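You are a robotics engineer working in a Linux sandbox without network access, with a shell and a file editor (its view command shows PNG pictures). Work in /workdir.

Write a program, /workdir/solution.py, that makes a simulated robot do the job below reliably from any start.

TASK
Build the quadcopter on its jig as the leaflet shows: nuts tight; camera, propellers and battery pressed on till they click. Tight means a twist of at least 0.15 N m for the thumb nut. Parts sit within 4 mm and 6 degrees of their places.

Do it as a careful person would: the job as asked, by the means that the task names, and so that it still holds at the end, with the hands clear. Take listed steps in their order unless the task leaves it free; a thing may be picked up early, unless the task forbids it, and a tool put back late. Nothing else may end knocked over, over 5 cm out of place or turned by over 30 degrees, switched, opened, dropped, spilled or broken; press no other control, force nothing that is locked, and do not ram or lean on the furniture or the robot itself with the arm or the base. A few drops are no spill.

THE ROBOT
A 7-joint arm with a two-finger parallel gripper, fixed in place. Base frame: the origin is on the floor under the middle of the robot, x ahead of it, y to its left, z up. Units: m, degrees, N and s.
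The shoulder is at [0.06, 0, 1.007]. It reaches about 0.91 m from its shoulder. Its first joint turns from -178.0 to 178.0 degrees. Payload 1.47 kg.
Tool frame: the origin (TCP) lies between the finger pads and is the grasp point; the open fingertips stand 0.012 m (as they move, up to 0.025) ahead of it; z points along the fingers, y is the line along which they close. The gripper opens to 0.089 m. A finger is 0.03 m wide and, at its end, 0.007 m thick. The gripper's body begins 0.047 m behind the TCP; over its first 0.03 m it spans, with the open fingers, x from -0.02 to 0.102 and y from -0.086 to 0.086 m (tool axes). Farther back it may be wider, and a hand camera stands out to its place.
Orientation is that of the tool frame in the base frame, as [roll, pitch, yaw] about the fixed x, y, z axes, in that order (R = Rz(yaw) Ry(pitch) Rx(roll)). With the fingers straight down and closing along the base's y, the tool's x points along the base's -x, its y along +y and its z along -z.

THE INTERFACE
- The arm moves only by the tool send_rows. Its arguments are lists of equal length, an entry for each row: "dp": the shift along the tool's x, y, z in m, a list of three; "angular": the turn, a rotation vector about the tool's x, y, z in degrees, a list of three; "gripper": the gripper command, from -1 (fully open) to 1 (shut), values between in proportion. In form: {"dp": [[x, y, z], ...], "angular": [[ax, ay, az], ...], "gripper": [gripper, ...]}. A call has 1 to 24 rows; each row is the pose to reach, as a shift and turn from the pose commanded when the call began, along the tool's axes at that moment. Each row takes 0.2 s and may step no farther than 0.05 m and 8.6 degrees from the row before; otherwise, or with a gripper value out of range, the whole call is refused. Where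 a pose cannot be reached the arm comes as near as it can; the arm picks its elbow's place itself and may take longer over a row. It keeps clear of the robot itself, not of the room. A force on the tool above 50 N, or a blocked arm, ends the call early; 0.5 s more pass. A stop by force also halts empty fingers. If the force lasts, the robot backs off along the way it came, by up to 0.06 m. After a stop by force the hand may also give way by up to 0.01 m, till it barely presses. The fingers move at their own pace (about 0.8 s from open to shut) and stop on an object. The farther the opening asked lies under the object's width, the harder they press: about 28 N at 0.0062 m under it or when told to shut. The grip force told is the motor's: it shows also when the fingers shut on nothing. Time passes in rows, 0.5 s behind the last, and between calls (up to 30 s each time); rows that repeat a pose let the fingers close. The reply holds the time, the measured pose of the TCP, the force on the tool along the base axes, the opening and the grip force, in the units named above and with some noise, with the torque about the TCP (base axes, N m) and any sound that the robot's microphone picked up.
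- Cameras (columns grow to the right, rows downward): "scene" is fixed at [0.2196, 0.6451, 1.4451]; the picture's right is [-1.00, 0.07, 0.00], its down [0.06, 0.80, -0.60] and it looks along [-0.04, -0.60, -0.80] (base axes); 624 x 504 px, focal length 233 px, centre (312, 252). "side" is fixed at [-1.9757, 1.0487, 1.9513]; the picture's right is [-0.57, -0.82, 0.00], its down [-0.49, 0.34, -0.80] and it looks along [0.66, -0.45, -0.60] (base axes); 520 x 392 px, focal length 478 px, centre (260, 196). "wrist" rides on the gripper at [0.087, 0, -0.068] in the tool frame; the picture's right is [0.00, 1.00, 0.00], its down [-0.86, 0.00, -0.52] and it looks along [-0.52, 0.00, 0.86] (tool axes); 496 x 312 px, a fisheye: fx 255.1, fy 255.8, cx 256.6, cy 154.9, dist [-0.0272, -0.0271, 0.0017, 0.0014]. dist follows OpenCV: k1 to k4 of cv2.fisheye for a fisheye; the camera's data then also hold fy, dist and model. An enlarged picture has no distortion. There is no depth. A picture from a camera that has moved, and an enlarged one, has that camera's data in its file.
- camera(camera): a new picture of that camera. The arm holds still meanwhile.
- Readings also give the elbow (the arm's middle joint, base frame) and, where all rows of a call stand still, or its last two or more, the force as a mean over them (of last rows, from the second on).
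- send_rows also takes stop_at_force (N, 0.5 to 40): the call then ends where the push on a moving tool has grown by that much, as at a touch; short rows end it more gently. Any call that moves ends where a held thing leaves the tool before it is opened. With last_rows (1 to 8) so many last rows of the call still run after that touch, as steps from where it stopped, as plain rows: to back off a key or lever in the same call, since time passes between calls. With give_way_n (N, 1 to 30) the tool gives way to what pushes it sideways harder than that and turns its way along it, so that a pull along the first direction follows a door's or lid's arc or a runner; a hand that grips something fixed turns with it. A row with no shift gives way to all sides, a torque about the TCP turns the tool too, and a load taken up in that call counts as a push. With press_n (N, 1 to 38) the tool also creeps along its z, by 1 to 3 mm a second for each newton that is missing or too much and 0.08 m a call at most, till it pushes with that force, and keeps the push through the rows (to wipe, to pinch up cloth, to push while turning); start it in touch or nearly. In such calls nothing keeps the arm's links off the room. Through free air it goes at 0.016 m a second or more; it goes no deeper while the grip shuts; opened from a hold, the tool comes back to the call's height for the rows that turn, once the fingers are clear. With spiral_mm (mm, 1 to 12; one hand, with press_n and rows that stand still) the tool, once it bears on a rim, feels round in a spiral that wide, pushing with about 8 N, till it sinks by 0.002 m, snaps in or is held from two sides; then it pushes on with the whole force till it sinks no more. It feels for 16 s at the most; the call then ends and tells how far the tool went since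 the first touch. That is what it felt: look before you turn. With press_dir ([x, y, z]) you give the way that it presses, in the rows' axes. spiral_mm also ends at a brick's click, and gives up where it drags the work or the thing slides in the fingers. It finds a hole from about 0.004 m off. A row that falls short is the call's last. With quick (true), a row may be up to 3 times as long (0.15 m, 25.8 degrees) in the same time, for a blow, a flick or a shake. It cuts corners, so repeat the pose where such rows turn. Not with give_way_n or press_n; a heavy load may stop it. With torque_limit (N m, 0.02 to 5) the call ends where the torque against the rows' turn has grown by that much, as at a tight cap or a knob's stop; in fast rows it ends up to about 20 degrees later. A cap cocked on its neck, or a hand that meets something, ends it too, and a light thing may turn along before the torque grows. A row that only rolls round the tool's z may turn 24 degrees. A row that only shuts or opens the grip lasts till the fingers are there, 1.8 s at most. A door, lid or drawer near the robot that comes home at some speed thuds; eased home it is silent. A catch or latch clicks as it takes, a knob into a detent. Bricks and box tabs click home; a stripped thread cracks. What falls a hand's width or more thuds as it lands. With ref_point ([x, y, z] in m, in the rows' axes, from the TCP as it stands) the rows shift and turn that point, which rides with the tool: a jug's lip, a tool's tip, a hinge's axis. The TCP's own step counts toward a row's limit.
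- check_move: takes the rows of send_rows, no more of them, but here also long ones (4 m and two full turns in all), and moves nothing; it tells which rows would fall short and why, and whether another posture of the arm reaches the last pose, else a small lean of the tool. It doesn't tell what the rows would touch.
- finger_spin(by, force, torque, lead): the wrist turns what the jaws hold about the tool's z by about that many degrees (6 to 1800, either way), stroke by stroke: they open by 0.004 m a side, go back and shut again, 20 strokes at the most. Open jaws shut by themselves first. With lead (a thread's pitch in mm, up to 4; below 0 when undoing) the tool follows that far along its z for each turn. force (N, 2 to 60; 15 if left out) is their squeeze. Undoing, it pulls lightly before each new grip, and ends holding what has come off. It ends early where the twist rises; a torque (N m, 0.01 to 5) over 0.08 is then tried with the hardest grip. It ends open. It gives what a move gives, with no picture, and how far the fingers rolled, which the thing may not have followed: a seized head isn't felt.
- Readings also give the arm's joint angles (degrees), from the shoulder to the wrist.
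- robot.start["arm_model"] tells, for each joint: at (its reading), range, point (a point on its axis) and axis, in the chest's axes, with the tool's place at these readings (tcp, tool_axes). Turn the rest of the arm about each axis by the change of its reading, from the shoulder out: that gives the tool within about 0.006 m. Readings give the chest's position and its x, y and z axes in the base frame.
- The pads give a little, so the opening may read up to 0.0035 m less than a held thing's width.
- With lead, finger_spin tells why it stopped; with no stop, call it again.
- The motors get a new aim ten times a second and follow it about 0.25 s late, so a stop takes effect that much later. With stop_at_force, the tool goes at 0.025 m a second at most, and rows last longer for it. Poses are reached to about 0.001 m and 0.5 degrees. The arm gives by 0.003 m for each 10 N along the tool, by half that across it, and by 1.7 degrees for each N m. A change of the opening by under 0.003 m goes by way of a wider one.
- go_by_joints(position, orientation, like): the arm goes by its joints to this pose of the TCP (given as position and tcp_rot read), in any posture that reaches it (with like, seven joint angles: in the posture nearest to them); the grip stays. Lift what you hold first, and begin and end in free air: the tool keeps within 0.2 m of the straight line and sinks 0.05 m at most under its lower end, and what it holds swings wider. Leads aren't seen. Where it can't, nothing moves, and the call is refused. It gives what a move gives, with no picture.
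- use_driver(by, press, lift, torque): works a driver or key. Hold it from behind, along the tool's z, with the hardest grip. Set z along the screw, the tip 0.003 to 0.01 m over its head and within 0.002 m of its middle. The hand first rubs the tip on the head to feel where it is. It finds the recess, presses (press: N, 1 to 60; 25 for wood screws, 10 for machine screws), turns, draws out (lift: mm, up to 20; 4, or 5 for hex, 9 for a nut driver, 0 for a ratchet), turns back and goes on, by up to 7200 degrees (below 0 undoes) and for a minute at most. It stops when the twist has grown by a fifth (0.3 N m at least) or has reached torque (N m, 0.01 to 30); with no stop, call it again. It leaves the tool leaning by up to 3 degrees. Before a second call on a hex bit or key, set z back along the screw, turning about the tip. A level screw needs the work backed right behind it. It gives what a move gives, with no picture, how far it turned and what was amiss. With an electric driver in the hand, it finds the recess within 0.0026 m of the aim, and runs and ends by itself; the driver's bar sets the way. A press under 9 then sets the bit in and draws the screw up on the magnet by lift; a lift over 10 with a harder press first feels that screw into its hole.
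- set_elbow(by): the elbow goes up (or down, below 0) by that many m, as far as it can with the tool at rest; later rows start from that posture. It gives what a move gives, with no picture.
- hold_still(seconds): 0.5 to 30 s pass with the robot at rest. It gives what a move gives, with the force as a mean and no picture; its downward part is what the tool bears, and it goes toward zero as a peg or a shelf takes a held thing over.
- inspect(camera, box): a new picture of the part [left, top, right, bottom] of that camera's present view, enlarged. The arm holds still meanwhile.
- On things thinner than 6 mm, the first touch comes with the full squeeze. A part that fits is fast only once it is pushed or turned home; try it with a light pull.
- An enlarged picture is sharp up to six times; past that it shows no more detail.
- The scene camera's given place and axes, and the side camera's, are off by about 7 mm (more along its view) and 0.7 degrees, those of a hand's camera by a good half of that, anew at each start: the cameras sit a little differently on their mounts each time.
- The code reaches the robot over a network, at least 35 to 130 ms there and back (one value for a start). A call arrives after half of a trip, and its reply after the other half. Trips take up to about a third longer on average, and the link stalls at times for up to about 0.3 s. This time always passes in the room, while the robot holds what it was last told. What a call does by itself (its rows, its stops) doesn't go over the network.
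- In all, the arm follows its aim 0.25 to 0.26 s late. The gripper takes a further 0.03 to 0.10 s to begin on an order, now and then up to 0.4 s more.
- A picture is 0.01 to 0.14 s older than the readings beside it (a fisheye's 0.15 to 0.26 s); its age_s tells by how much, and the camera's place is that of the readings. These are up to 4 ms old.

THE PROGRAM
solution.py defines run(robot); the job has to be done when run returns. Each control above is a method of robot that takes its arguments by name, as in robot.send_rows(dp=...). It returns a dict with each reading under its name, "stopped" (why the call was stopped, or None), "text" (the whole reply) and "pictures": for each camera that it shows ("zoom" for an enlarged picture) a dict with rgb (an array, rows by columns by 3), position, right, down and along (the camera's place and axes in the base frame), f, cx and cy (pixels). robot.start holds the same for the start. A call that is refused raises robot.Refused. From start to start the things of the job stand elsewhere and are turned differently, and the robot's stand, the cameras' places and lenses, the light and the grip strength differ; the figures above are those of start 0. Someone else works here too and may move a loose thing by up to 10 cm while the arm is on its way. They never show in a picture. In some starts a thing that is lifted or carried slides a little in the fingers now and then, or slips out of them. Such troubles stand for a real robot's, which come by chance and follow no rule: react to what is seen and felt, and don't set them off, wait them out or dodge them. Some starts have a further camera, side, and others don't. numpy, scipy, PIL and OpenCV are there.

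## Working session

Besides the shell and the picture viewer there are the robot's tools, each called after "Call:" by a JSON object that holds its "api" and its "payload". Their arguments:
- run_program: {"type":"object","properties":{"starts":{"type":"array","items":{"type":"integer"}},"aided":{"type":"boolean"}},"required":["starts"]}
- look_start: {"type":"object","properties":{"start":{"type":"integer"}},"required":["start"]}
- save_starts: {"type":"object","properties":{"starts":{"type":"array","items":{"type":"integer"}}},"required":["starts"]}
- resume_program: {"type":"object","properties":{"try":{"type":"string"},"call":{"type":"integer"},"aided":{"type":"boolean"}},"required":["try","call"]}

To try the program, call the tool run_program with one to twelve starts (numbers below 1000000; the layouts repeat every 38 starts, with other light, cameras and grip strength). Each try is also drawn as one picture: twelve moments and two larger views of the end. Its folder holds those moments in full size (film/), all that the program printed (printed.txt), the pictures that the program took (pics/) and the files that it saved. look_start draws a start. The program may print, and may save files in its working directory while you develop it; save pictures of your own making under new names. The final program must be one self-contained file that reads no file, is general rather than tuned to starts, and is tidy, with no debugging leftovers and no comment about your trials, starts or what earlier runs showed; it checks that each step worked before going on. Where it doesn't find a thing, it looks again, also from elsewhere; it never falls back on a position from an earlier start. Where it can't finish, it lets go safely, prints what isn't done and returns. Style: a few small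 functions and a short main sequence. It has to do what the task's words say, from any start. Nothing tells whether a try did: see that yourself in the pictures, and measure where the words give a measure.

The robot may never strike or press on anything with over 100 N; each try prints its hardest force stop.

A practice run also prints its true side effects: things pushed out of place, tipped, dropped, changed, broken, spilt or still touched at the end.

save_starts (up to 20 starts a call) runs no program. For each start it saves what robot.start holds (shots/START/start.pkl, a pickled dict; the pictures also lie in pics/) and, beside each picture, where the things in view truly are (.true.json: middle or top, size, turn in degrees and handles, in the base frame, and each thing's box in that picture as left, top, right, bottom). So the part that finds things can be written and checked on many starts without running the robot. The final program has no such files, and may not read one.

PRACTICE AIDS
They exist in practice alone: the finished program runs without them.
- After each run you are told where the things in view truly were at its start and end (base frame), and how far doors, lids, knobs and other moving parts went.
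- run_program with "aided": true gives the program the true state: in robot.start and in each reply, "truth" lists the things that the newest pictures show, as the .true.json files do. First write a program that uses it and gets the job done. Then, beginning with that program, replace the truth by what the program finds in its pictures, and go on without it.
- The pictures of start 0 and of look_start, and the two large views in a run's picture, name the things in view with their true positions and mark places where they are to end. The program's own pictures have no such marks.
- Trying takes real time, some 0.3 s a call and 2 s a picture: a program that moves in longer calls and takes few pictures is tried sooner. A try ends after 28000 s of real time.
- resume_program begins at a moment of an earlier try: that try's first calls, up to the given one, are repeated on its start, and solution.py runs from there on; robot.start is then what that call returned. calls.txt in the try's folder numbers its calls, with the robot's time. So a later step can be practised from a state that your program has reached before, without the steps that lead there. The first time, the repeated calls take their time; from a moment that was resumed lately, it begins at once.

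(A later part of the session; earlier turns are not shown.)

```bash
cd /workdir && ls -la . src tmp runs && wc -l src/*.py && cat src/a_geom.py
```

```text
.:
total 56
drwxr-xr-x  8 agent agent  4096 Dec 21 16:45 .
drwxr-xr-x 22 root  root   4096 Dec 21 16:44 ..
drwxr-xr-x  2 agent agent  4096 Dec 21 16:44 pics
drwxr-xr-x 22 agent agent  4096 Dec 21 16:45 runs
drwxr-xr-x 22 agent agent  4096 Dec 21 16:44 shots
-rw-r--r--  1 agent agent 18903 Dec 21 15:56 solution.py
drwxr-xr-x  2 agent agent  4096 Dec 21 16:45 src
drwxr-xr-x  3 agent agent  4096 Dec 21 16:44 start0
drwxr-xr-x  2 agent agent  4096 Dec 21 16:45 tmp

runs:
total 88
drwxr-xr-x 22 agent agent 4096 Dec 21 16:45 .
drwxr-xr-x  8 agent agent 4096 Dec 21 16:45 ..
drwxr-xr-x  3 agent agent 4096 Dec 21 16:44 002_start1
drwxr-xr-x  2 agent agent 4096 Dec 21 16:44 003_start2
drwxr-xr-x  2 agent agent 4096 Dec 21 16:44 004_start2
drwxr-xr-x  2 agent agent 4096 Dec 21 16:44 005_start0
drwxr-xr-x  2 agent agent 4096 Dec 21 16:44 006_start2
drwxr-xr-x  2 agent agent 4096 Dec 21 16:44 006_start5
drwxr-xr-x  2 agent agent 4096 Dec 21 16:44 007_start2
drwxr-xr-x  2 agent agent 4096 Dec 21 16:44 007_start3
drwxr-xr-x  2 agent agent 4096 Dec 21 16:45 008_start0
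drwxr-xr-x  2 agent agent 4096 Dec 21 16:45 008_start1
drwxr-xr-x  2 agent agent 4096 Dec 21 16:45 008_start10
drwxr-xr-x  2 agent agent 4096 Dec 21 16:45 008_start11
drwxr-xr-x  2 agent agent 4096 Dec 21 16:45 008_start2
drwxr-xr-x  2 agent agent 4096 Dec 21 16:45 008_start3
drwxr-xr-x  2 agent agent 4096 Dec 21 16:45 008_start4
drwxr-xr-x  2 agent agent 4096 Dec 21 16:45 008_start5
drwxr-xr-x  2 agent agent 4096 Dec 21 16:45 008_start6
drwxr-xr-x  2 agent agent 4096 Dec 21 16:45 008_start7
drwxr-xr-x  2 agent agent 4096 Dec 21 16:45 008_start8
drwxr-xr-x  2 agent agent 4096 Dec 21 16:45 008_start9

src:
total 68
drwxr-xr-x 2 agent agent  4096 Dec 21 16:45 .
drwxr-xr-x 8 agent agent  4096 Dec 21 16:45 ..
-rw-r--r-- 1 agent agent  8125 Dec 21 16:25 a_geom.py
-rw-r--r-- 1 agent agent  8603 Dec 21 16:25 b_parts.py
-rw-r--r-- 1 agent agent 10859 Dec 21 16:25 c_arm.py
-rw-r--r-- 1 agent agent 13173 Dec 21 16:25 d_vision.py
-rw-r--r-- 1 agent agent  8402 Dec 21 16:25 e_bench.py

tmp:
total 31820
drwxr-xr-x 2 agent agent    4096 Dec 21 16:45 .
drwxr-xr-x 8 agent agent    4096 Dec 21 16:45 ..
-rw-r--r-- 1 agent agent 1788889 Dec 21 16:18 a.png
-rw-r--r-- 1 agent agent 2951132 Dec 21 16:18 b.png
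-rw-r--r-- 1 agent agent    3412 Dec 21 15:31 base.py
-rw-r--r-- 1 agent agent    4182 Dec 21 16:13 cal.pkl
-rw-r--r-- 1 agent agent    1452 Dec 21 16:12 cal_old.pkl
-rw-r--r-- 1 agent agent    3809 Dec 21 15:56 collect.py
-rw-r--r-- 1 agent agent     782 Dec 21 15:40 far.py
-rw-r--r-- 1 agent agent     800 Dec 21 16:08 h.py
-rw-r--r-- 1 agent agent 1391852 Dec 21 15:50 j2.png
-rw-r--r-- 1 agent agent 1335993 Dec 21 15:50 j3.png
-rw-r--r-- 1 agent agent 1363328 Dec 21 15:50 j5.png
-rw-r--r-- 1 agent agent    1057 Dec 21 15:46 jig0.pkl
-rw-r--r-- 1 agent agent    1067 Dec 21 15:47 jig0b.pkl
-rw-r--r-- 1 agent agent 4549127 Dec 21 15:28 leaf.png
-rw-r--r-- 1 agent agent    1318 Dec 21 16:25 lib.py
-rw-r--r-- 1 agent agent 3932459 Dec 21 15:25 m0.png
-rw-r--r-- 1 agent agent 3761380 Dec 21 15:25 m1.png
-rw-r--r-- 1 agent agent    1842 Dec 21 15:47 m1.py
-rw-r--r-- 1 agent agent 3640687 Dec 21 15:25 m2.png
-rw-r--r-- 1 agent agent    3818 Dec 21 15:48 m2.py
-rw-r--r-- 1 agent agent 3761598 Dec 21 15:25 m3.png
-rw-r--r-- 1 agent agent    1981 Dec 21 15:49 m3.py
-rw-r--r-- 1 agent agent 3933077 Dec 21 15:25 m4.png
-rw-r--r-- 1 agent agent    1476 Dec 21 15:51 m4.py
-rw-r--r-- 1 agent agent    4657 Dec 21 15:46 meas.py
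-rw-r--r-- 1 agent agent     882 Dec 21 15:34 mk.py
-rw-r--r-- 1 agent agent     720 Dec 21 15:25 mont.py
-rw-r--r-- 1 agent agent    1129 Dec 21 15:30 ortho.py
-rw-r--r-- 1 agent agent    5106 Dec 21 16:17 pf.py
-rw-r--r-- 1 agent agent    3165 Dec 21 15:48 plates.pkl
-rw-r--r-- 1 agent agent     659 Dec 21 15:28 st.py
-rw-r--r-- 1 agent agent     613 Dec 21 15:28 stitch.py
-rw-r--r-- 1 agent agent     269 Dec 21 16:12 t1.py
-rw-r--r-- 1 agent agent    1029 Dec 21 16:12 t2.py
-rw-r--r-- 1 agent agent     702 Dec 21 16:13 t3.py
-rw-r--r-- 1 agent agent     445 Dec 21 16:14 t4.py
-rw-r--r-- 1 agent agent     987 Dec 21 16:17 t5.py
-rw-r--r-- 1 agent agent     646 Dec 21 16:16 t6.py
-rw-r--r-- 1 agent agent     861 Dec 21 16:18 t7.py
-rw-r--r-- 1 agent agent    2020 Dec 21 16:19 t8.py
-rw-r--r-- 1 agent agent    2172 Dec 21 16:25 t9.py
-rw-r--r-- 1 agent agent     465 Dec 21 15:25 tr.py
-rw-r--r-- 1 agent agent     238 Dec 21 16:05 w.py
  193 src/a_geom.py
  146 src/b_parts.py
  228 src/c_arm.py
  242 src/d_vision.py
  163 src/e_bench.py
  972 total
import functools
import itertools
import math
import re
from collections import namedtuple

import cv2
import numpy as np
import scipy.linalg
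from scipy.spatial import ConvexHull
from scipy.spatial.transform import Rotation

UP = np.array([0.0, 0.0, 1.0])
COLOURS = ["any", "table", "tan", "black", "grey", "white", "steel", "navy",
           "red", "orange", "gold", "yellow", "green", "teal", "blue", "purple"]


# ---------------------------------------------------------------- poses (4 x 4, mm and degrees)

def unit(v):
    return v / np.maximum(np.linalg.norm(v, axis=-1, keepdims=True), 1e-9)


def wrap(angle):
    return (angle + 180) % 360 - 180


def pose(shift=(0, 0, 0), turn=(0, 0, 0)):
    """A pose, or a stack of them, from a shift and a rotation vector."""
    shift, turn = np.broadcast_arrays(np.asarray(shift, float), np.asarray(turn, float))
    T = np.tile(np.eye(4), shift.shape[:-1] + (1, 1))
    T[..., :3, :3] = Rotation.from_rotvec(np.radians(turn)).as_matrix()
    T[..., :3, 3] = shift
    return T


def at(x=0.0, y=0.0, z=0.0, yaw=0.0):
    return pose((x, y, z), (0, 0, yaw))


def from_axes(x, y, z, origin):
    return np.vstack([np.column_stack([x, y, z, origin]), [0, 0, 0, 1]])


def inv(T):
    return np.linalg.inv(T)


def carry(T, points):
    points = np.asarray(points)
    origin = T[..., None, :3, 3] if points.ndim > 1 else T[..., :3, 3]
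    return points @ np.swapaxes(T[..., :3, :3], -1, -2) + origin


def turn_of(T):
    return Rotation.from_matrix(T[..., :3, :3]).as_rotvec(degrees=True)


def shifted(T, shift):
    T = T.copy()
    T[..., :3, 3] += shift
    return T


def bearing(v):
    return np.degrees(np.arctan2(v[..., 1], v[..., 0]))


def tilt_of(T):
    return np.degrees(np.arccos(np.clip(T[..., 2, 2], -1, 1)))


# ---------------------------------------------------------------- shapes made of convex solids

class Solid:
    """The convex hull of some corners, in one colour."""

    def __init__(self, colour, corners):
        self.colour = colour
        _, first = np.unique(np.round(corners, 6), axis=0, return_index=True)
        self.corners = np.asarray(corners, float)[np.sort(first)]
        hull = ConvexHull(self.corners)
        self.planes = np.unique(np.round(hull.equations, 6), axis=0)
        self.middle = (self.corners.min(0) + self.corners.max(0)) / 2
        self.radius = np.linalg.norm(self.corners - self.middle, axis=1).max()
        edges = {}
        for face, others, plane in zip(hull.simplices, hull.neighbors, hull.equations):
            for k, other in enumerate(others):
                if plane[:3] @ hull.equations[other, :3] < 0.9999:
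                    edges[tuple(sorted(np.delete(face, k)))] = plane[:3], hull.equations[other, :3]
        self.edges = np.array([[*self.corners[list(e)], *edges[e]] for e in sorted(edges)])

    def moved(self, T):
        return Solid(self.colour, carry(T, self.corners))


def block(colour, x, y, length, width, z0, z1, r=0.0, bevel=0.0, under=0.0):
    """An upright block with corners rounded by r, and bevels at its top and under it."""
    count = 32 if r > 8 else 24 if r > 2.6 else 12
    a = (np.arange(count) + 0.5) * 2 * math.pi / count
    way = np.column_stack([np.cos(a), np.sin(a)]) / math.cos(0.75 * math.pi / count)
    corners = []
    for z, inset in ((z0, under), (z0 + under, 0), (z1 - bevel, 0), (z1, bevel)):
        arc = max(r - inset, 0)
        ring = np.sign(way) * (np.array([length, width]) / 2 - inset - arc) + arc * way
        corners += [(x + u, y + v, z) for u, v in ring]
    return Solid(colour, corners)


def disc(colour, x, y, diameter, z0, z1, bevel=0.0, under=0.0):
    return block(colour, x, y, diameter, diameter, z0, z1, diameter / 2, bevel, under)


def hole(x, y, diameter, z):
    return disc("any", x, y, diameter, z, z + 0.02)


def patch(colour, outline, z):
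    return Solid(colour, [(x, y, z + dz) for x, y in outline for dz in (0, 0.03)])


def first_hit(solids, origin, rays):
    """How far along each unit ray the first solid lies, and which one it is (-1 for none)."""
    depth, index = np.full(len(rays), np.inf), np.full(len(rays), -1)
    for k, solid in enumerate(solids):
        to = solid.middle - origin
        near = np.flatnonzero((rays @ to) ** 2 > to @ to - solid.radius ** 2)
        if len(near):
            slope = rays[near] @ solid.planes[:, :3].T
            t = -(solid.planes @ [*origin, 1]) / np.where(slope == 0, 1e-12, slope)
            enter = np.where(slope < 0, t, 0).max(1)
            hit = (enter < np.where(slope < 0, np.inf, t).min(1)) & (enter < depth[near])
            depth[near[hit]], index[near[hit]] = enter[hit], k
    return depth, index


class Shape:
    """Solids in one frame, with points spread along their edges."""
    WAYS = unit(np.array([w for w in itertools.product(range(-2, 3), repeat=3) if max(map(abs, w)) == 2], float))

    def __init__(self, solids):
        self.solids = solids
        self.colours = np.array([COLOURS.index(s.colour) for s in solids] + [0])
        self.corners = np.vstack([s.corners for s in solids])
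        self.low, self.high = self.corners.min(0), self.corners.max(0)
        self.middle = (self.low + self.high) / 2
        self.radius = np.linalg.norm(self.corners - self.middle, axis=1).max()
        edges = np.vstack([s.edges for s in solids])
        length = np.linalg.norm(edges[:, 1] - edges[:, 0], axis=1)
        reach = np.cumsum(length)
        marks = np.arange(0.3, reach[-1], math.sqrt(self.radius) / 5)
        k = np.searchsorted(reach, marks)
        self.along = unit(edges[k, 1] - edges[k, 0])
        self.points = edges[k, 1] - self.along * (reach[k] - marks)[:, None]
        self.normals = edges[k, 2:]
        _, few = np.unique(np.round(self.points / 3), axis=0, return_index=True)
        self.skin = self.points[few]
        self.pairs = np.zeros((len(self.WAYS), 2, 96, 3), np.float32)
        self.pair_colours = np.zeros((len(self.WAYS), 96), int)

    def outline(self, eye):
        """The edge points seen from the eye: index, outward direction, and the colours inside and outside."""
        to = self.points - eye
        facing = np.einsum("nij,nj->ni", self.normals, to) < 0
        sharp = np.sum(self.normals[:, 0] * self.normals[:, 1], 1) < 0.8
        k = np.flatnonzero((facing[:, 0] != facing[:, 1]) | (facing[:, 0] & sharp))
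        out = unit(np.cross(self.along[k], to[k]))
        out *= np.sign(np.sum(out * self.normals[k].sum(1), 1))[:, None]
        depth, hit = first_hit(self.solids, eye, unit(np.vstack([to[k] - 0.15 * out, to[k] + 0.15 * out])))
        inside, outside = self.colours[hit].reshape(2, -1)
        seen = depth[len(k):] > np.linalg.norm(to[k], axis=1) - 0.6
        seen &= (np.abs(np.sum(self.along[k] * unit(to[k]), 1)) < 0.97) & (inside + outside > 0)
        seen &= (inside != outside) | (inside != COLOURS.index("black"))
        flip = inside == 0
        out[flip] *= -1
        return k[seen], out[seen], np.where(flip, outside, inside)[seen], np.where(flip, 0, outside)[seen]

    def pairs_from(self, eyes):
        """For each eye, pairs of points on both sides of the colour borders, and the colour on the inner side."""
        ways = np.argmax((eyes - self.middle) @ self.WAYS.T, 1)
        for way in set(ways[self.pair_colours[ways, 0] == 0]):
            eye = self.middle + (200 + 3 * self.radius) * self.WAYS[way]
            k, out, inside, outside = self.outline(eye)
            pick = np.flatnonzero(inside != outside)
            pick = pick[np.arange(96) * 37 % 96 * len(pick) // 96]
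            points, out, inside = self.points[k[pick]], out[pick], inside[pick]
            span = (0.12 + np.arange(96) * 0.618 % 1 * 0.4) * math.sqrt(self.radius)
            for side, sign in enumerate((-1, 1)):
                _, hit = first_hit(self.solids, eye, unit(points + sign * span[:, None] * out - eye))
                fitting = (self.colours[hit] == inside) == (sign < 0)
                self.pairs[way, side] = points + sign * np.where(fitting, span, 0.6)[:, None] * out
            self.pair_colours[way] = inside
        return ways
```

```bash
cd /workdir && cat src/b_parts.py
```

```text
# ---------------------------------------------------------------- the kit (x to the front, z up from a part's underside)

SIGNS = (-1, 1)
CORNERS = list(itertools.product(SIGNS, SIGNS))
ALL_ROUND = range(0, 360, 15)
ACROSS, ALONG = (0, 180), (90, 270)

# Two opposite faces: their middle, the headings they run along, their distance, length and height.
Faces = namedtuple("Faces", "middle headings width length height merit", defaults=[0])


class Kind:
    """A sort of thing: its shape, the colour it is found by, how it may lie and where it may be held."""

    def __init__(self, name, solids, key, faces=(), turns=1, rests=(), loose=1.0, ground=None):
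        self.name, self.shape, self.key, self.faces = name, Shape(solids), key, faces
        self.loose, self.ground = loose, ground
        self.rests = [np.eye(4)] * max(2 * len(rests), 1) + [pose(turn=turn) for turn in rests]
        self.twins = pose(turn=np.outer(np.arange(turns) * 360 / turns, UP))

    def apart(self, A, B):
        """How far the points of the thing lie apart in two poses, on average."""
        points = self.shape.skin[::5]
        return np.linalg.norm(carry(A @ self.twins, points) - carry(B, points), axis=2).mean(1).min()


class Thing:
    def __init__(self, kind, T, loose=True):
        self.kind, self.shape, self.T, self.loose = kind, kind.shape, T, loose

    @property
    def middle(self):
        return carry(self.T, self.shape.middle)

    @property
    def skin(self):
        return carry(self.T, self.shape.skin)


def wall(colour, x, y, yaw, length, thickness, z0, z1, lead):
    """A guide wall whose inner face stands at x, y and has a lead-in at its top."""
    section = (0, z0), (thickness, z0), (thickness, z1), (lead, z1), (0, z1 - 1.3 * lead)
    return Solid(colour, carry(at(x, y, 0, yaw), [(u, s * length / 2, z) for s in SIGNS for u, z in section]))


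def board(name, colour, extras):
    solids = [block(colour, 0, 0, 41, 41, 3.2, 4.8, r=3), *extras,
              *[block("white", 0, 18 * s, 16, 5, 4.8, 8) for s in SIGNS],
              *[disc("yellow", 15.25 * a, 15.25 * b, 7.5, 0, 8) for a, b in CORNERS],
              *[hole(15.25 * a, 15.25 * b, 4.5, 8) for a, b in CORNERS]]
    return Kind(name, solids, colour, [Faces((0, 0, 4.5), ACROSS, 41, 34, 3)], loose=0.5)


def motor_arm(colour):
    solids = [block("black", -50.2, 0, 80.5, 14, 0, 6, r=2), disc("black", 0, 0, 27.6, 0, 6),
              disc("steel", 0, 0, 22, 6, 9.4), disc(colour, 0, 0, 24, 9.4, 20.1, bevel=0.8),
              disc("steel", 0, 0, 4, 20.1, 30, bevel=0.8), block("white", -47.5, 0, 5, 8, 6, 8.5),
              hole(-84.5, 0, 4.3, 6), hole(-66.5, 0, 4.3, 6)]
    faces = [Faces((x, 0, 3), ACROSS, 14, 40, 6, (x + 33) / 100) for x in (-33, -44, -60)]
    faces += [Faces((0, 0, 14.5), ALL_ROUND, 24, 2, 10, -0.3)]
    return Kind(f"{colour} motor arm", solids, colour, faces, rests=[(95, 0, 0), (-95, 0, 0)])


def propeller(colour, pitch):
    outline = (5, 2.5), (10, 4.8), (16, 6.6), (23, 7.5), (30, 7.1), (37, 6.3), (43, 5), (48, 2)
    blade = carry(pose((0, 0, 4.4), (pitch, 0, 0)), [(x, a * y, b / 2) for x, y in outline for a, b in CORNERS])
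    solids = [disc(colour, 0, 0, 13.9, 0, 8.6), hole(0, 0, 5.4, 8.6),
              Solid(colour, blade), Solid(colour, blade * [-1, -1, 1])]
    return Kind(f"{colour} propeller", solids, colour, [Faces((0, 0, 4.3), ACROSS, 14, 2, 8.6)], turns=2)


JIG = Kind("jig", [
    block("grey", 6, 0, 195, 195, -8, 0, bevel=0.5), block("blue", 11, 0, 122, 40, 0, 9.5),
    patch("yellow", [(88, 15.6), (88, -15.6), (101.8, 0)], 0),
    wall("blue", 80.4, 0, 0, 24, 4, 0, 14.7, 1.5), wall("blue", -58.4, 0, 180, 24, 4, 0, 14.7, 1.5),
    *[wall("blue", 8 + 58 * a, 29.4 * b, 90 * b, 10, 4, 0, 14.7, 1.5) for a, b in CORNERS],
    *[disc("blue", 66 * a, 76 * b, 22, 0, 12.5, bevel=0.4) for a, b in CORNERS]], "blue", loose=0, ground="grey")
CARDS = [
    Kind("arm card", [
        block("tan", 0, 0, 270, 255, 0, 6),
        *[disc("black", x, 65 * s, 3.3, 6, 14) for x in (-100, -35) for s in SIGNS],
        *[block("black", x, 65 * s + y, 10, width, 6, 15.5) for x in (40, 105) for s in SIGNS
          for y, width in ((-22, 6), (38, 20))]], "tan", loose=0),
    Kind("plate card", [
        block("tan", 0, 0, 309, 247, 0, 6),
        *[disc("black", 125, y, 4, 6, 15) for y in (-95, -45, 15, 75)],
        *[block("black", x, y, 8, width, 6, 15.3) for x in (-107, -43) for y, width in ((-89.5, 40), (-3.5, 28), (77, 26))],
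        *[block("black", 52, y, 22, 22, 6, 12) for y in (-92, -20)]], "tan", loose=0)]

BOTTOM = Kind("bottom plate", [
    block("black", 11, 0, 138, 58, 0, 3, r=7.5),
    *[disc("steel", x * a, y * b, 3, 3, 8.6, bevel=0.6) for x, y in ((12, 11), (23.55, 24.8)) for a, b in CORNERS],
    *[disc("steel", 44 * s, 0, 5, 3, 49, bevel=1) for s in SIGNS],
    *[wall("orange", 68, 9.9 * s, 90 * s, 18, 2.7, 3, 10.8, 1) for s in SIGNS],
    *[wall("orange", 68 + 10.2 * s, 0, 90 - 90 * s, 18, 1.7, 3, 7.8, 0.8) for s in SIGNS]], "orange",
    [*[Faces((x, 0, 1.5), ACROSS, 58, 40, 3, -abs(x - 11) / 100) for x in (11, -8, 32)],
     Faces((44, 0, 31), ALL_ROUND, 5, 2, 34, -0.5), Faces((-44, 0, 31), ALL_ROUND, 5, 2, 34, -0.8)])
CLAMP = Kind("clamp plate", [
    block("grey", 0, 0, 108, 44, 0, 3, r=5.2), *[hole(44 * s, 0, 5.6, 3) for s in SIGNS],
    *[disc("steel", 15.25 * a, 15.25 * b, 3, 3, 21.8, bevel=1) for a, b in CORNERS]], "grey",
    [*[Faces((x, 0, 1.5), ACROSS, 44, 40, 3, -abs(x) / 100) for x in (0, -18, 18, -34, 34)],
     *[Faces((15.25 * s, 0, 12), ACROSS, 33.5, 2, 16, -0.6) for s in SIGNS],
     *[Faces((0, 15.25 * s, 12), ALONG, 33.5, 2, 16, -0.6) for s in SIGNS]], turns=2)
TOP = Kind("top plate", [
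    block("black", 0, 0, 116, 42, 0, 3, r=7.2), *[hole(44 * s, 0, 5.7, 3) for s in SIGNS],
    *[wall("orange", 0, 15.35 * s, 90 * s, 36, 3.1, 3, 9, 1.2) for s in SIGNS],
    *[wall("orange", 27.35 * s, 0, 90 - 90 * s, 20, 3.1, 3, 6.5, 1) for s in SIGNS]], "orange",
    [Faces((0, 0, 1.5), ACROSS, 42, 40, 3), Faces((0, 0, 6), ACROSS, 37, 36, 6, -0.3)], turns=2)
SPEED_BOARD = board("speed controller", "green", [
    disc("navy", 0, 0, 7, 0, 13.7).moved(pose((-19.8, 0, 4.8), (0, -90, 0))),
    *[block("black", 9 * a, 6 * b, 5.7, 4.5, 4.8, 5.7) for a in (-1, 0, 1) for b in (-1.5, -0.5, 0.5, 1.5)]])
FLIGHT_BOARD = board("flight controller", "purple", [
    block("black", -4, 0, 12.2, 12.2, 4.8, 5.8), block("white", 6, 0, 4, 4, 4.8, 4.85),
    patch("white", [(7.8, 6.3), (7.8, -6.3), (16.2, 0)], 4.8)])
ARMS = {colour: motor_arm(colour) for colour in ("yellow", "red")}
PROPELLERS = {"yellow": propeller("yellow", -20), "red": propeller("red", 20)}
CAMERA = Kind("camera", [
    block("white", 0, 0, 18, 19, 0, 20, r=0.9, bevel=0.5, under=0.5),
    disc("black", 0, 0, 12.2, 8, 18, bevel=0.5).moved(pose((0, 0, 12.6), (0, 90, 0)))], "white",
    [Faces((0, 0, 10), ACROSS, 19, 16, 18)])
SLEEVE = Kind("sleeve", [disc("teal", 0, 0, 11.9, 0, 23.8), hole(0, 0, 6.7, 23.8)], "teal",
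              [Faces((0, 0, 12), ALL_ROUND, 12, 2, 23)], turns=12, rests=[(90, 0, 0)])
NUT = Kind("thumb nut", [disc("gold", 0, 0, 13.5, 0, 4.2), disc("gold", 0, 0, 23.8, 4.2, 13), hole(0, 0, 5.7, 13)],
           "gold", [Faces((0, 0, 8.6), ALL_ROUND, 24, 2, 8.6)], turns=12, rests=[(50, 0, 0)])
BATTERY = Kind("battery", [block("blue", 0, 0, 54, 30, 0, 23.6, r=2, bevel=1.2, under=1.2)], "blue",
               [Faces((0, 0, 12), ACROSS, 30, 48, 20), Faces((0, 0, 12), ALONG, 54, 26, 20, -0.3)], turns=2)

# The leaflet's steps: each part's seat on the bottom plate, how far it is guided there, and how it is made fast.
Step = namedtuple("Step", "kind seat guided fix", defaults=[None])
MOTORS = [(colour, at(66.3 * a, 75.8 * b, 3, math.degrees(math.atan2(13.8 * b, 11.55 * a))))
          for colour, a, b in (("yellow", -1, -1), ("red", -1, 1), ("red", 1, -1), ("yellow", 1, 1))]
STEPS = [Step(BOTTOM, at(), 5.2),
         *[Step(ARMS[colour], seat, 5.6) for colour, seat in MOTORS],
         Step(CLAMP, at(z=9), 40),
         Step(SPEED_BOARD, at(z=12), 19),
         Step(FLIGHT_BOARD, at(z=20), 11),
         Step(CAMERA, at(68, 0, 3), 7.8, "click"),
         *[Step(SLEEVE, at(44 * s, 0, 12), 37) for s in SIGNS],
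         Step(TOP, at(z=36), 13),
         *[Step(NUT, at(44 * s, 0, 39), 10, "screw") for s in SIGNS],
         *[Step(PROPELLERS[colour], seat @ at(z=20.1), 10, "click") for colour, seat in MOTORS],
         Step(BATTERY, at(z=39), 6, "click")]
SEARCH_ORDER = [SPEED_BOARD, FLIGHT_BOARD, BOTTOM, TOP, BATTERY, SLEEVE, NUT, *ARMS.values(), *PROPELLERS.values(),
                CLAMP, CAMERA]
```

```bash
cd /workdir && cat src/c_arm.py
```

```text
# ---------------------------------------------------------------- the arm and the room it has

SHOULDER = np.array([60.0, 0.0, 1007.0])
HAND_CAMERA = from_axes((0, 1, 0), (-0.856, 0, -0.517), (-0.517, 0, 0.856), (86.7, 0, -68.4))
FULL_OPEN = 89.0


class Trouble(Exception):
    """A step did not work out."""


def tip_reach(opening):
    """How far the fingertips stand ahead of the TCP; they swing on 55 mm links."""
    return np.sqrt(55 ** 2 - (opening / 2 - 9) ** 2) - 30


def finger_boxes(opening):
    """The fingers and their links as (x0, x1, y0, y1, z0, z1) in the tool frame."""
    y, z = opening / 2, tip_reach(opening)
    one = [(-16, 16, y, y + 7, z - 15, z), (-16, 16, y, y + 13, z - 43, z - 15),
           (-20, 20, y, y + 19, z - 55, z - 43), (-20, 20, y, y + 38, -77, z - 55)]
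    return one + [(x0, x1, -y1, -y0, z0, z1) for x0, x1, y0, y1, z0, z1 in one]


BODY_BOXES = [(-22, 22, -60, 60, -77, -47), (-38, 38, -60, 60, -135, -77), (70, 103, -18, 18, -105, -55),
              (-70, -38, -22, 22, -135, -85), (-50, 50, -50, 50, -185, -135), (-75, 75, -75, 75, -300, -185)]


def box_points(boxes, step):
    """Points on the leading faces and the long edges of boxes."""
    points = []
    for x0, x1, y0, y1, z0, z1 in boxes:
        def span(a, b, gap):
            return np.linspace(a, b, int((b - a) / gap) + 2)
        points += itertools.product(span(x0, x1, step), span(y0, y1, step), [z1])
        points += itertools.product((x0, x1), (y0, y1), span(z0, z1, 2 * step))
    return np.array(points)


def finger_points(opening):
    boxes = finger_boxes(opening)
    return np.vstack([box_points(boxes[::4], 3.6), box_points(boxes[1::4] + boxes[2::4] + boxes[3::4], 8)])


BODY_POINTS = np.vstack([box_points(BODY_BOXES[:4], 14), box_points(BODY_BOXES[4:], 80)])


def finger_solids(opening):
    return [Solid("hand", list(itertools.product(b[:2], b[2:4], b[4:]))) for b in finger_boxes(opening)]


def posture(T):
    """For tool poses, with the elbow up: whether they can be reached, the arm's stretch and its last joint."""
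    z = T[..., :3, 2]
    flange = T[..., :3, 3] - 246.8 * z - SHOULDER
    forearm = out = unit(flange * [1, 1, 0])
    for _ in range(4):
        ahead = unit(forearm - z * np.sum(forearm * z, -1, keepdims=True))
        wrist = flange - 76 * ahead
        stretch = np.linalg.norm(wrist, axis=-1)
        bend = np.arccos(np.clip((351.2 ** 2 + stretch ** 2 - 297.7 ** 2) / (702.4 * stretch), -1, 1))
        rise = (np.arcsin(wrist[..., 2] / stretch) - bend - 0.2225)[..., None]
        forearm = unit(wrist * [1, 1, 0]) * np.cos(rise) + UP * np.sin(rise)
    roll = np.degrees(np.arctan2(-np.sum(ahead * T[..., :3, 1], -1), np.sum(ahead * T[..., :3, 0], -1)))
    fine = (stretch < 640) & (stretch > 150) & (np.sum(forearm * z, -1) < 0.975) & (np.sum(ahead * out, -1) > 0.2)
    return fine, stretch, roll


def pointing_down(heading, lean=(0, 0, 0)):
    """The tool turned so that its camera stands out toward heading, then leaned by a rotation vector."""
    return pose(turn=lean) @ pose(turn=np.multiply.outer(heading, UP)) @ np.diag([1.0, -1, -1, 1])


def heading_and_lean(T):
    axis = np.cross(-UP, T[:3, 2])
    lean = unit(axis) * math.degrees(math.atan2(np.linalg.norm(axis), -T[2, 2]))
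    return bearing((pose(turn=-lean) @ T)[:3, 0]), lean


def between(A, B, step=45.0, extra_turn=0):
    """Poses from A (left out) to B, near enough to each other to be rows."""
    (h0, lean0), (h1, lean1) = heading_and_lean(A), heading_and_lean(B)
    turn = wrap(h1 - h0) + extra_turn
    count = max(np.linalg.norm(B[:3, 3] - A[:3, 3]) / step, math.hypot(turn, np.linalg.norm(lean1 - lean0)) / 7.5)
    t = np.linspace(0, 1, int(count) + 2)[1:]
    poses = pointing_down(h0 + turn * t, lean0 + np.outer(t, lean1 - lean0))
    return list(shifted(poses, A[:3, 3] + np.outer(t, B[:3, 3] - A[:3, 3])))


class Relief:
    """The height of whatever stands in the room, on a millimetre grid that starts at the frame's origin."""

    def __init__(self, frame, heights):
        self.frame, self.heights, self.into = frame, heights, inv(frame)

    def cells(self, local):
        index = (local[..., :2] + 0.5).astype(np.int32)
        return tuple(np.clip(index[..., k], 0, self.heights.shape[k] - 1) for k in (0, 1))

    def with_things(self, things):
        heights = self.heights.copy()
        for thing in things:
            for area, top in solid_tops(thing.shape, (self.into @ thing.T).tobytes(), heights.shape):
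                np.maximum(heights[area], top, out=heights[area])
        return Relief(self.frame, heights)

    def widened(self, by):
        return Relief(self.frame, cv2.dilate(self.heights, cv2.getStructuringElement(cv2.MORPH_ELLIPSE, (2 * by + 1,) * 2)))

    def under(self, points):
        return self.heights[self.cells(carry(self.into, points))] + self.frame[2, 3]

    def gap(self, poses, points):
        """The least height of the points over the relief, for each pose."""
        placed = carry((self.into @ poses).astype(np.float32), points.astype(np.float32))
        return (placed[..., 2] - self.heights[self.cells(placed)]).min(-1)


@functools.lru_cache(64)
def solid_tops(shape, placement, size):
    """The grid area and the top surface of each of a shape's solids."""
    T, tops = np.frombuffer(placement).reshape(4, 4), []
    for solid in shape.solids:
        corners, planes = carry(T, solid.corners), solid.planes @ inv(T)
        low, high = (np.clip(c[:2], 0, size).astype(int) for c in (corners.min(0), corners.max(0) + 2))
        x, y = np.ogrid[low[0]:high[0], low[1]:high[1]]
        top, bottom = corners[:, 2].max(), corners[:, 2].min()
        for a, b, c, d in planes:
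            level = (0.3 * math.hypot(a, b) - d - a * x - b * y) / (c if abs(c) > 1e-6 else 1e-6)
            top, bottom = (np.minimum(top, level), bottom) if c > -1e-6 else (top, np.maximum(bottom, level))
        tops.append((np.s_[low[0]:high[0], low[1]:high[1]], np.where(top >= bottom, top, -999).astype(np.float32)))
    return tops


class Arm:
    """The robot's controls in millimetres and base-frame poses."""

    def __init__(self, robot):
        self.robot, self.lens = robot, robot.start["pictures"]["wrist"]
        self.grip, self.sounds = -1.0, []
        self.note(robot.start)

    def note(self, reply):
        self.reply = reply
        self.T = pose(np.array(reply["position"]) * 1000,
                      Rotation.from_euler("xyz", reply["tcp_rot"], degrees=True).as_rotvec(degrees=True))
        self.opening, self.force = reply["opening"] * 1000, np.array(reply["ft_force"])
        self.sounds += [line for line in reply["text"].splitlines() if "sound" in line or "heard" in line]
        return reply["stopped"]

    def rows(self, poses, **options):
        """Send up to 24 poses as rows, and tell why the call stopped early, if it did."""
        steps = inv(self.T) @ np.array(poses)
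        return self.note(self.robot.send_rows(dp=(steps[:, :3, 3] / 1000).tolist(), angular=turn_of(steps).tolist(),
                                              gripper=[self.grip] * len(steps), **options))

    def follow(self, poses, rest=0, **options):
        poses = list(poses) + [poses[-1]] * rest
        while poses:
            poses = between(self.T, poses[0], 48)[:-1] + poses
            stopped = self.rows(poses[:22], **options)
            miss = np.linalg.norm((self.T - poses[:22][-1])[:3, 3])
            poses = poses[22:]
            if stopped or miss > 15:
                return stopped or "out of reach"
        return None

    def line(self, T, step=45.0, rest=0, **options):
        return self.follow(between(self.T, T, step), rest, **options)

    def trim(self, T, within=0.2):
        """Take out what the arm is still off by."""
        for _ in range(4):
            off = inv(self.T) @ T
            if np.linalg.norm(off[:3, 3]) < within and np.linalg.norm(turn_of(off)) < within:
                return
            self.line(T, rest=1)

    def aim_fingers(self, opening):
        self.grip = float(np.clip(1 - 2 * opening / FULL_OPEN, -1, 1))

    def fingers(self, opening):
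        self.aim_fingers(opening)
        self.rows([self.T] * 2)

    def route(self, goal, room, height, load):
        """A free way to the goal by way of this height, drawing back toward the middle of the bench if need be."""
        points = np.vstack([BODY_POINTS, finger_points(FULL_OPEN * (1 - self.grip) / 2)[::3], load])
        roll = self.reply["joint angles"][6]

        def raised(T, inward):
            T = shifted(T, (room.middle - T[:3, 3]) * [inward, inward, 0])
            return shifted(T, UP * max(0, height - carry(T, points)[:, 2].min()))

        for first, last in sorted(itertools.product((0, 0.15, 0.3, 0.6, 1), repeat=2), key=sum):
            A, B = raised(self.T, first), raised(goal, last)
            for extra in (0, -360, 360):
                poses = np.array(between(self.T, A) + between(A, B, 45, extra) + between(B, goal))
                fine, stretch, rolls = posture(poses)
                rolls = np.unwrap(rolls, period=360)
                rolls += 360 * round((roll - rolls[0]) / 360)
                if (np.abs(rolls).max() < max(186, abs(rolls[0]) + 3) and stretch.max() < 645
                        and (fine | (stretch > 600))[2:].all() and room.wide.gap(poses, points)[2:-2].min(initial=0) >= 0):
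                    return list(poses)
        raise Trouble("no free way")

    def travel(self, goal, room, height, load=np.zeros((0, 3)), rest=1):
        stopped = self.follow(self.route(goal, room, height, load), rest)
        if stopped:
            raise Trouble(f"the arm was stopped on its way: {stopped}")
        elbow, wrist = np.array(self.reply["elbow"]) * 1000 - SHOULDER, carry(self.T, (0, 0, -247)) - SHOULDER
        if abs(np.cross(unit(wrist * [1, 1, 0]), elbow)[2]) > 110 and abs(posture(self.T)[2]) < 165:
            self.note(self.robot.set_elbow(by=0.3))

    def picture(self, points):
        """An enlarged picture from the hand camera that takes in these points, as far as it sees them."""
        seen = carry(inv(self.T @ HAND_CAMERA), points)
        seen = seen[:, :2] / np.maximum(seen[:, 2:], 10)
        middle, half = (seen.min(0) + seen.max(0)) / 2, np.ptp(seen, axis=0).max() / 2
        lens = self.lens
        matrix = np.array([[lens["f"], 0, lens["cx"]], [0, lens["fy"], lens["cy"]], [0, 0, 1]])
        corners = middle + half * np.array([[[-1, -1], [-1, 1], [1, -1], [1, 1.0]]])
        u, v = cv2.fisheye.distortPoints(corners, matrix, np.array(lens["dist"]))[0].T
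        rows, columns = lens["rgb"].shape[:2]
        box = np.clip([u[:2].max(), v[::2].max(), u[2:].min() + 1, v[1::2].min() + 1], 0, [columns, rows] * 2)
        return self.robot.inspect(camera="wrist", box=[int(b) for b in box])["pictures"]["zoom"]
```

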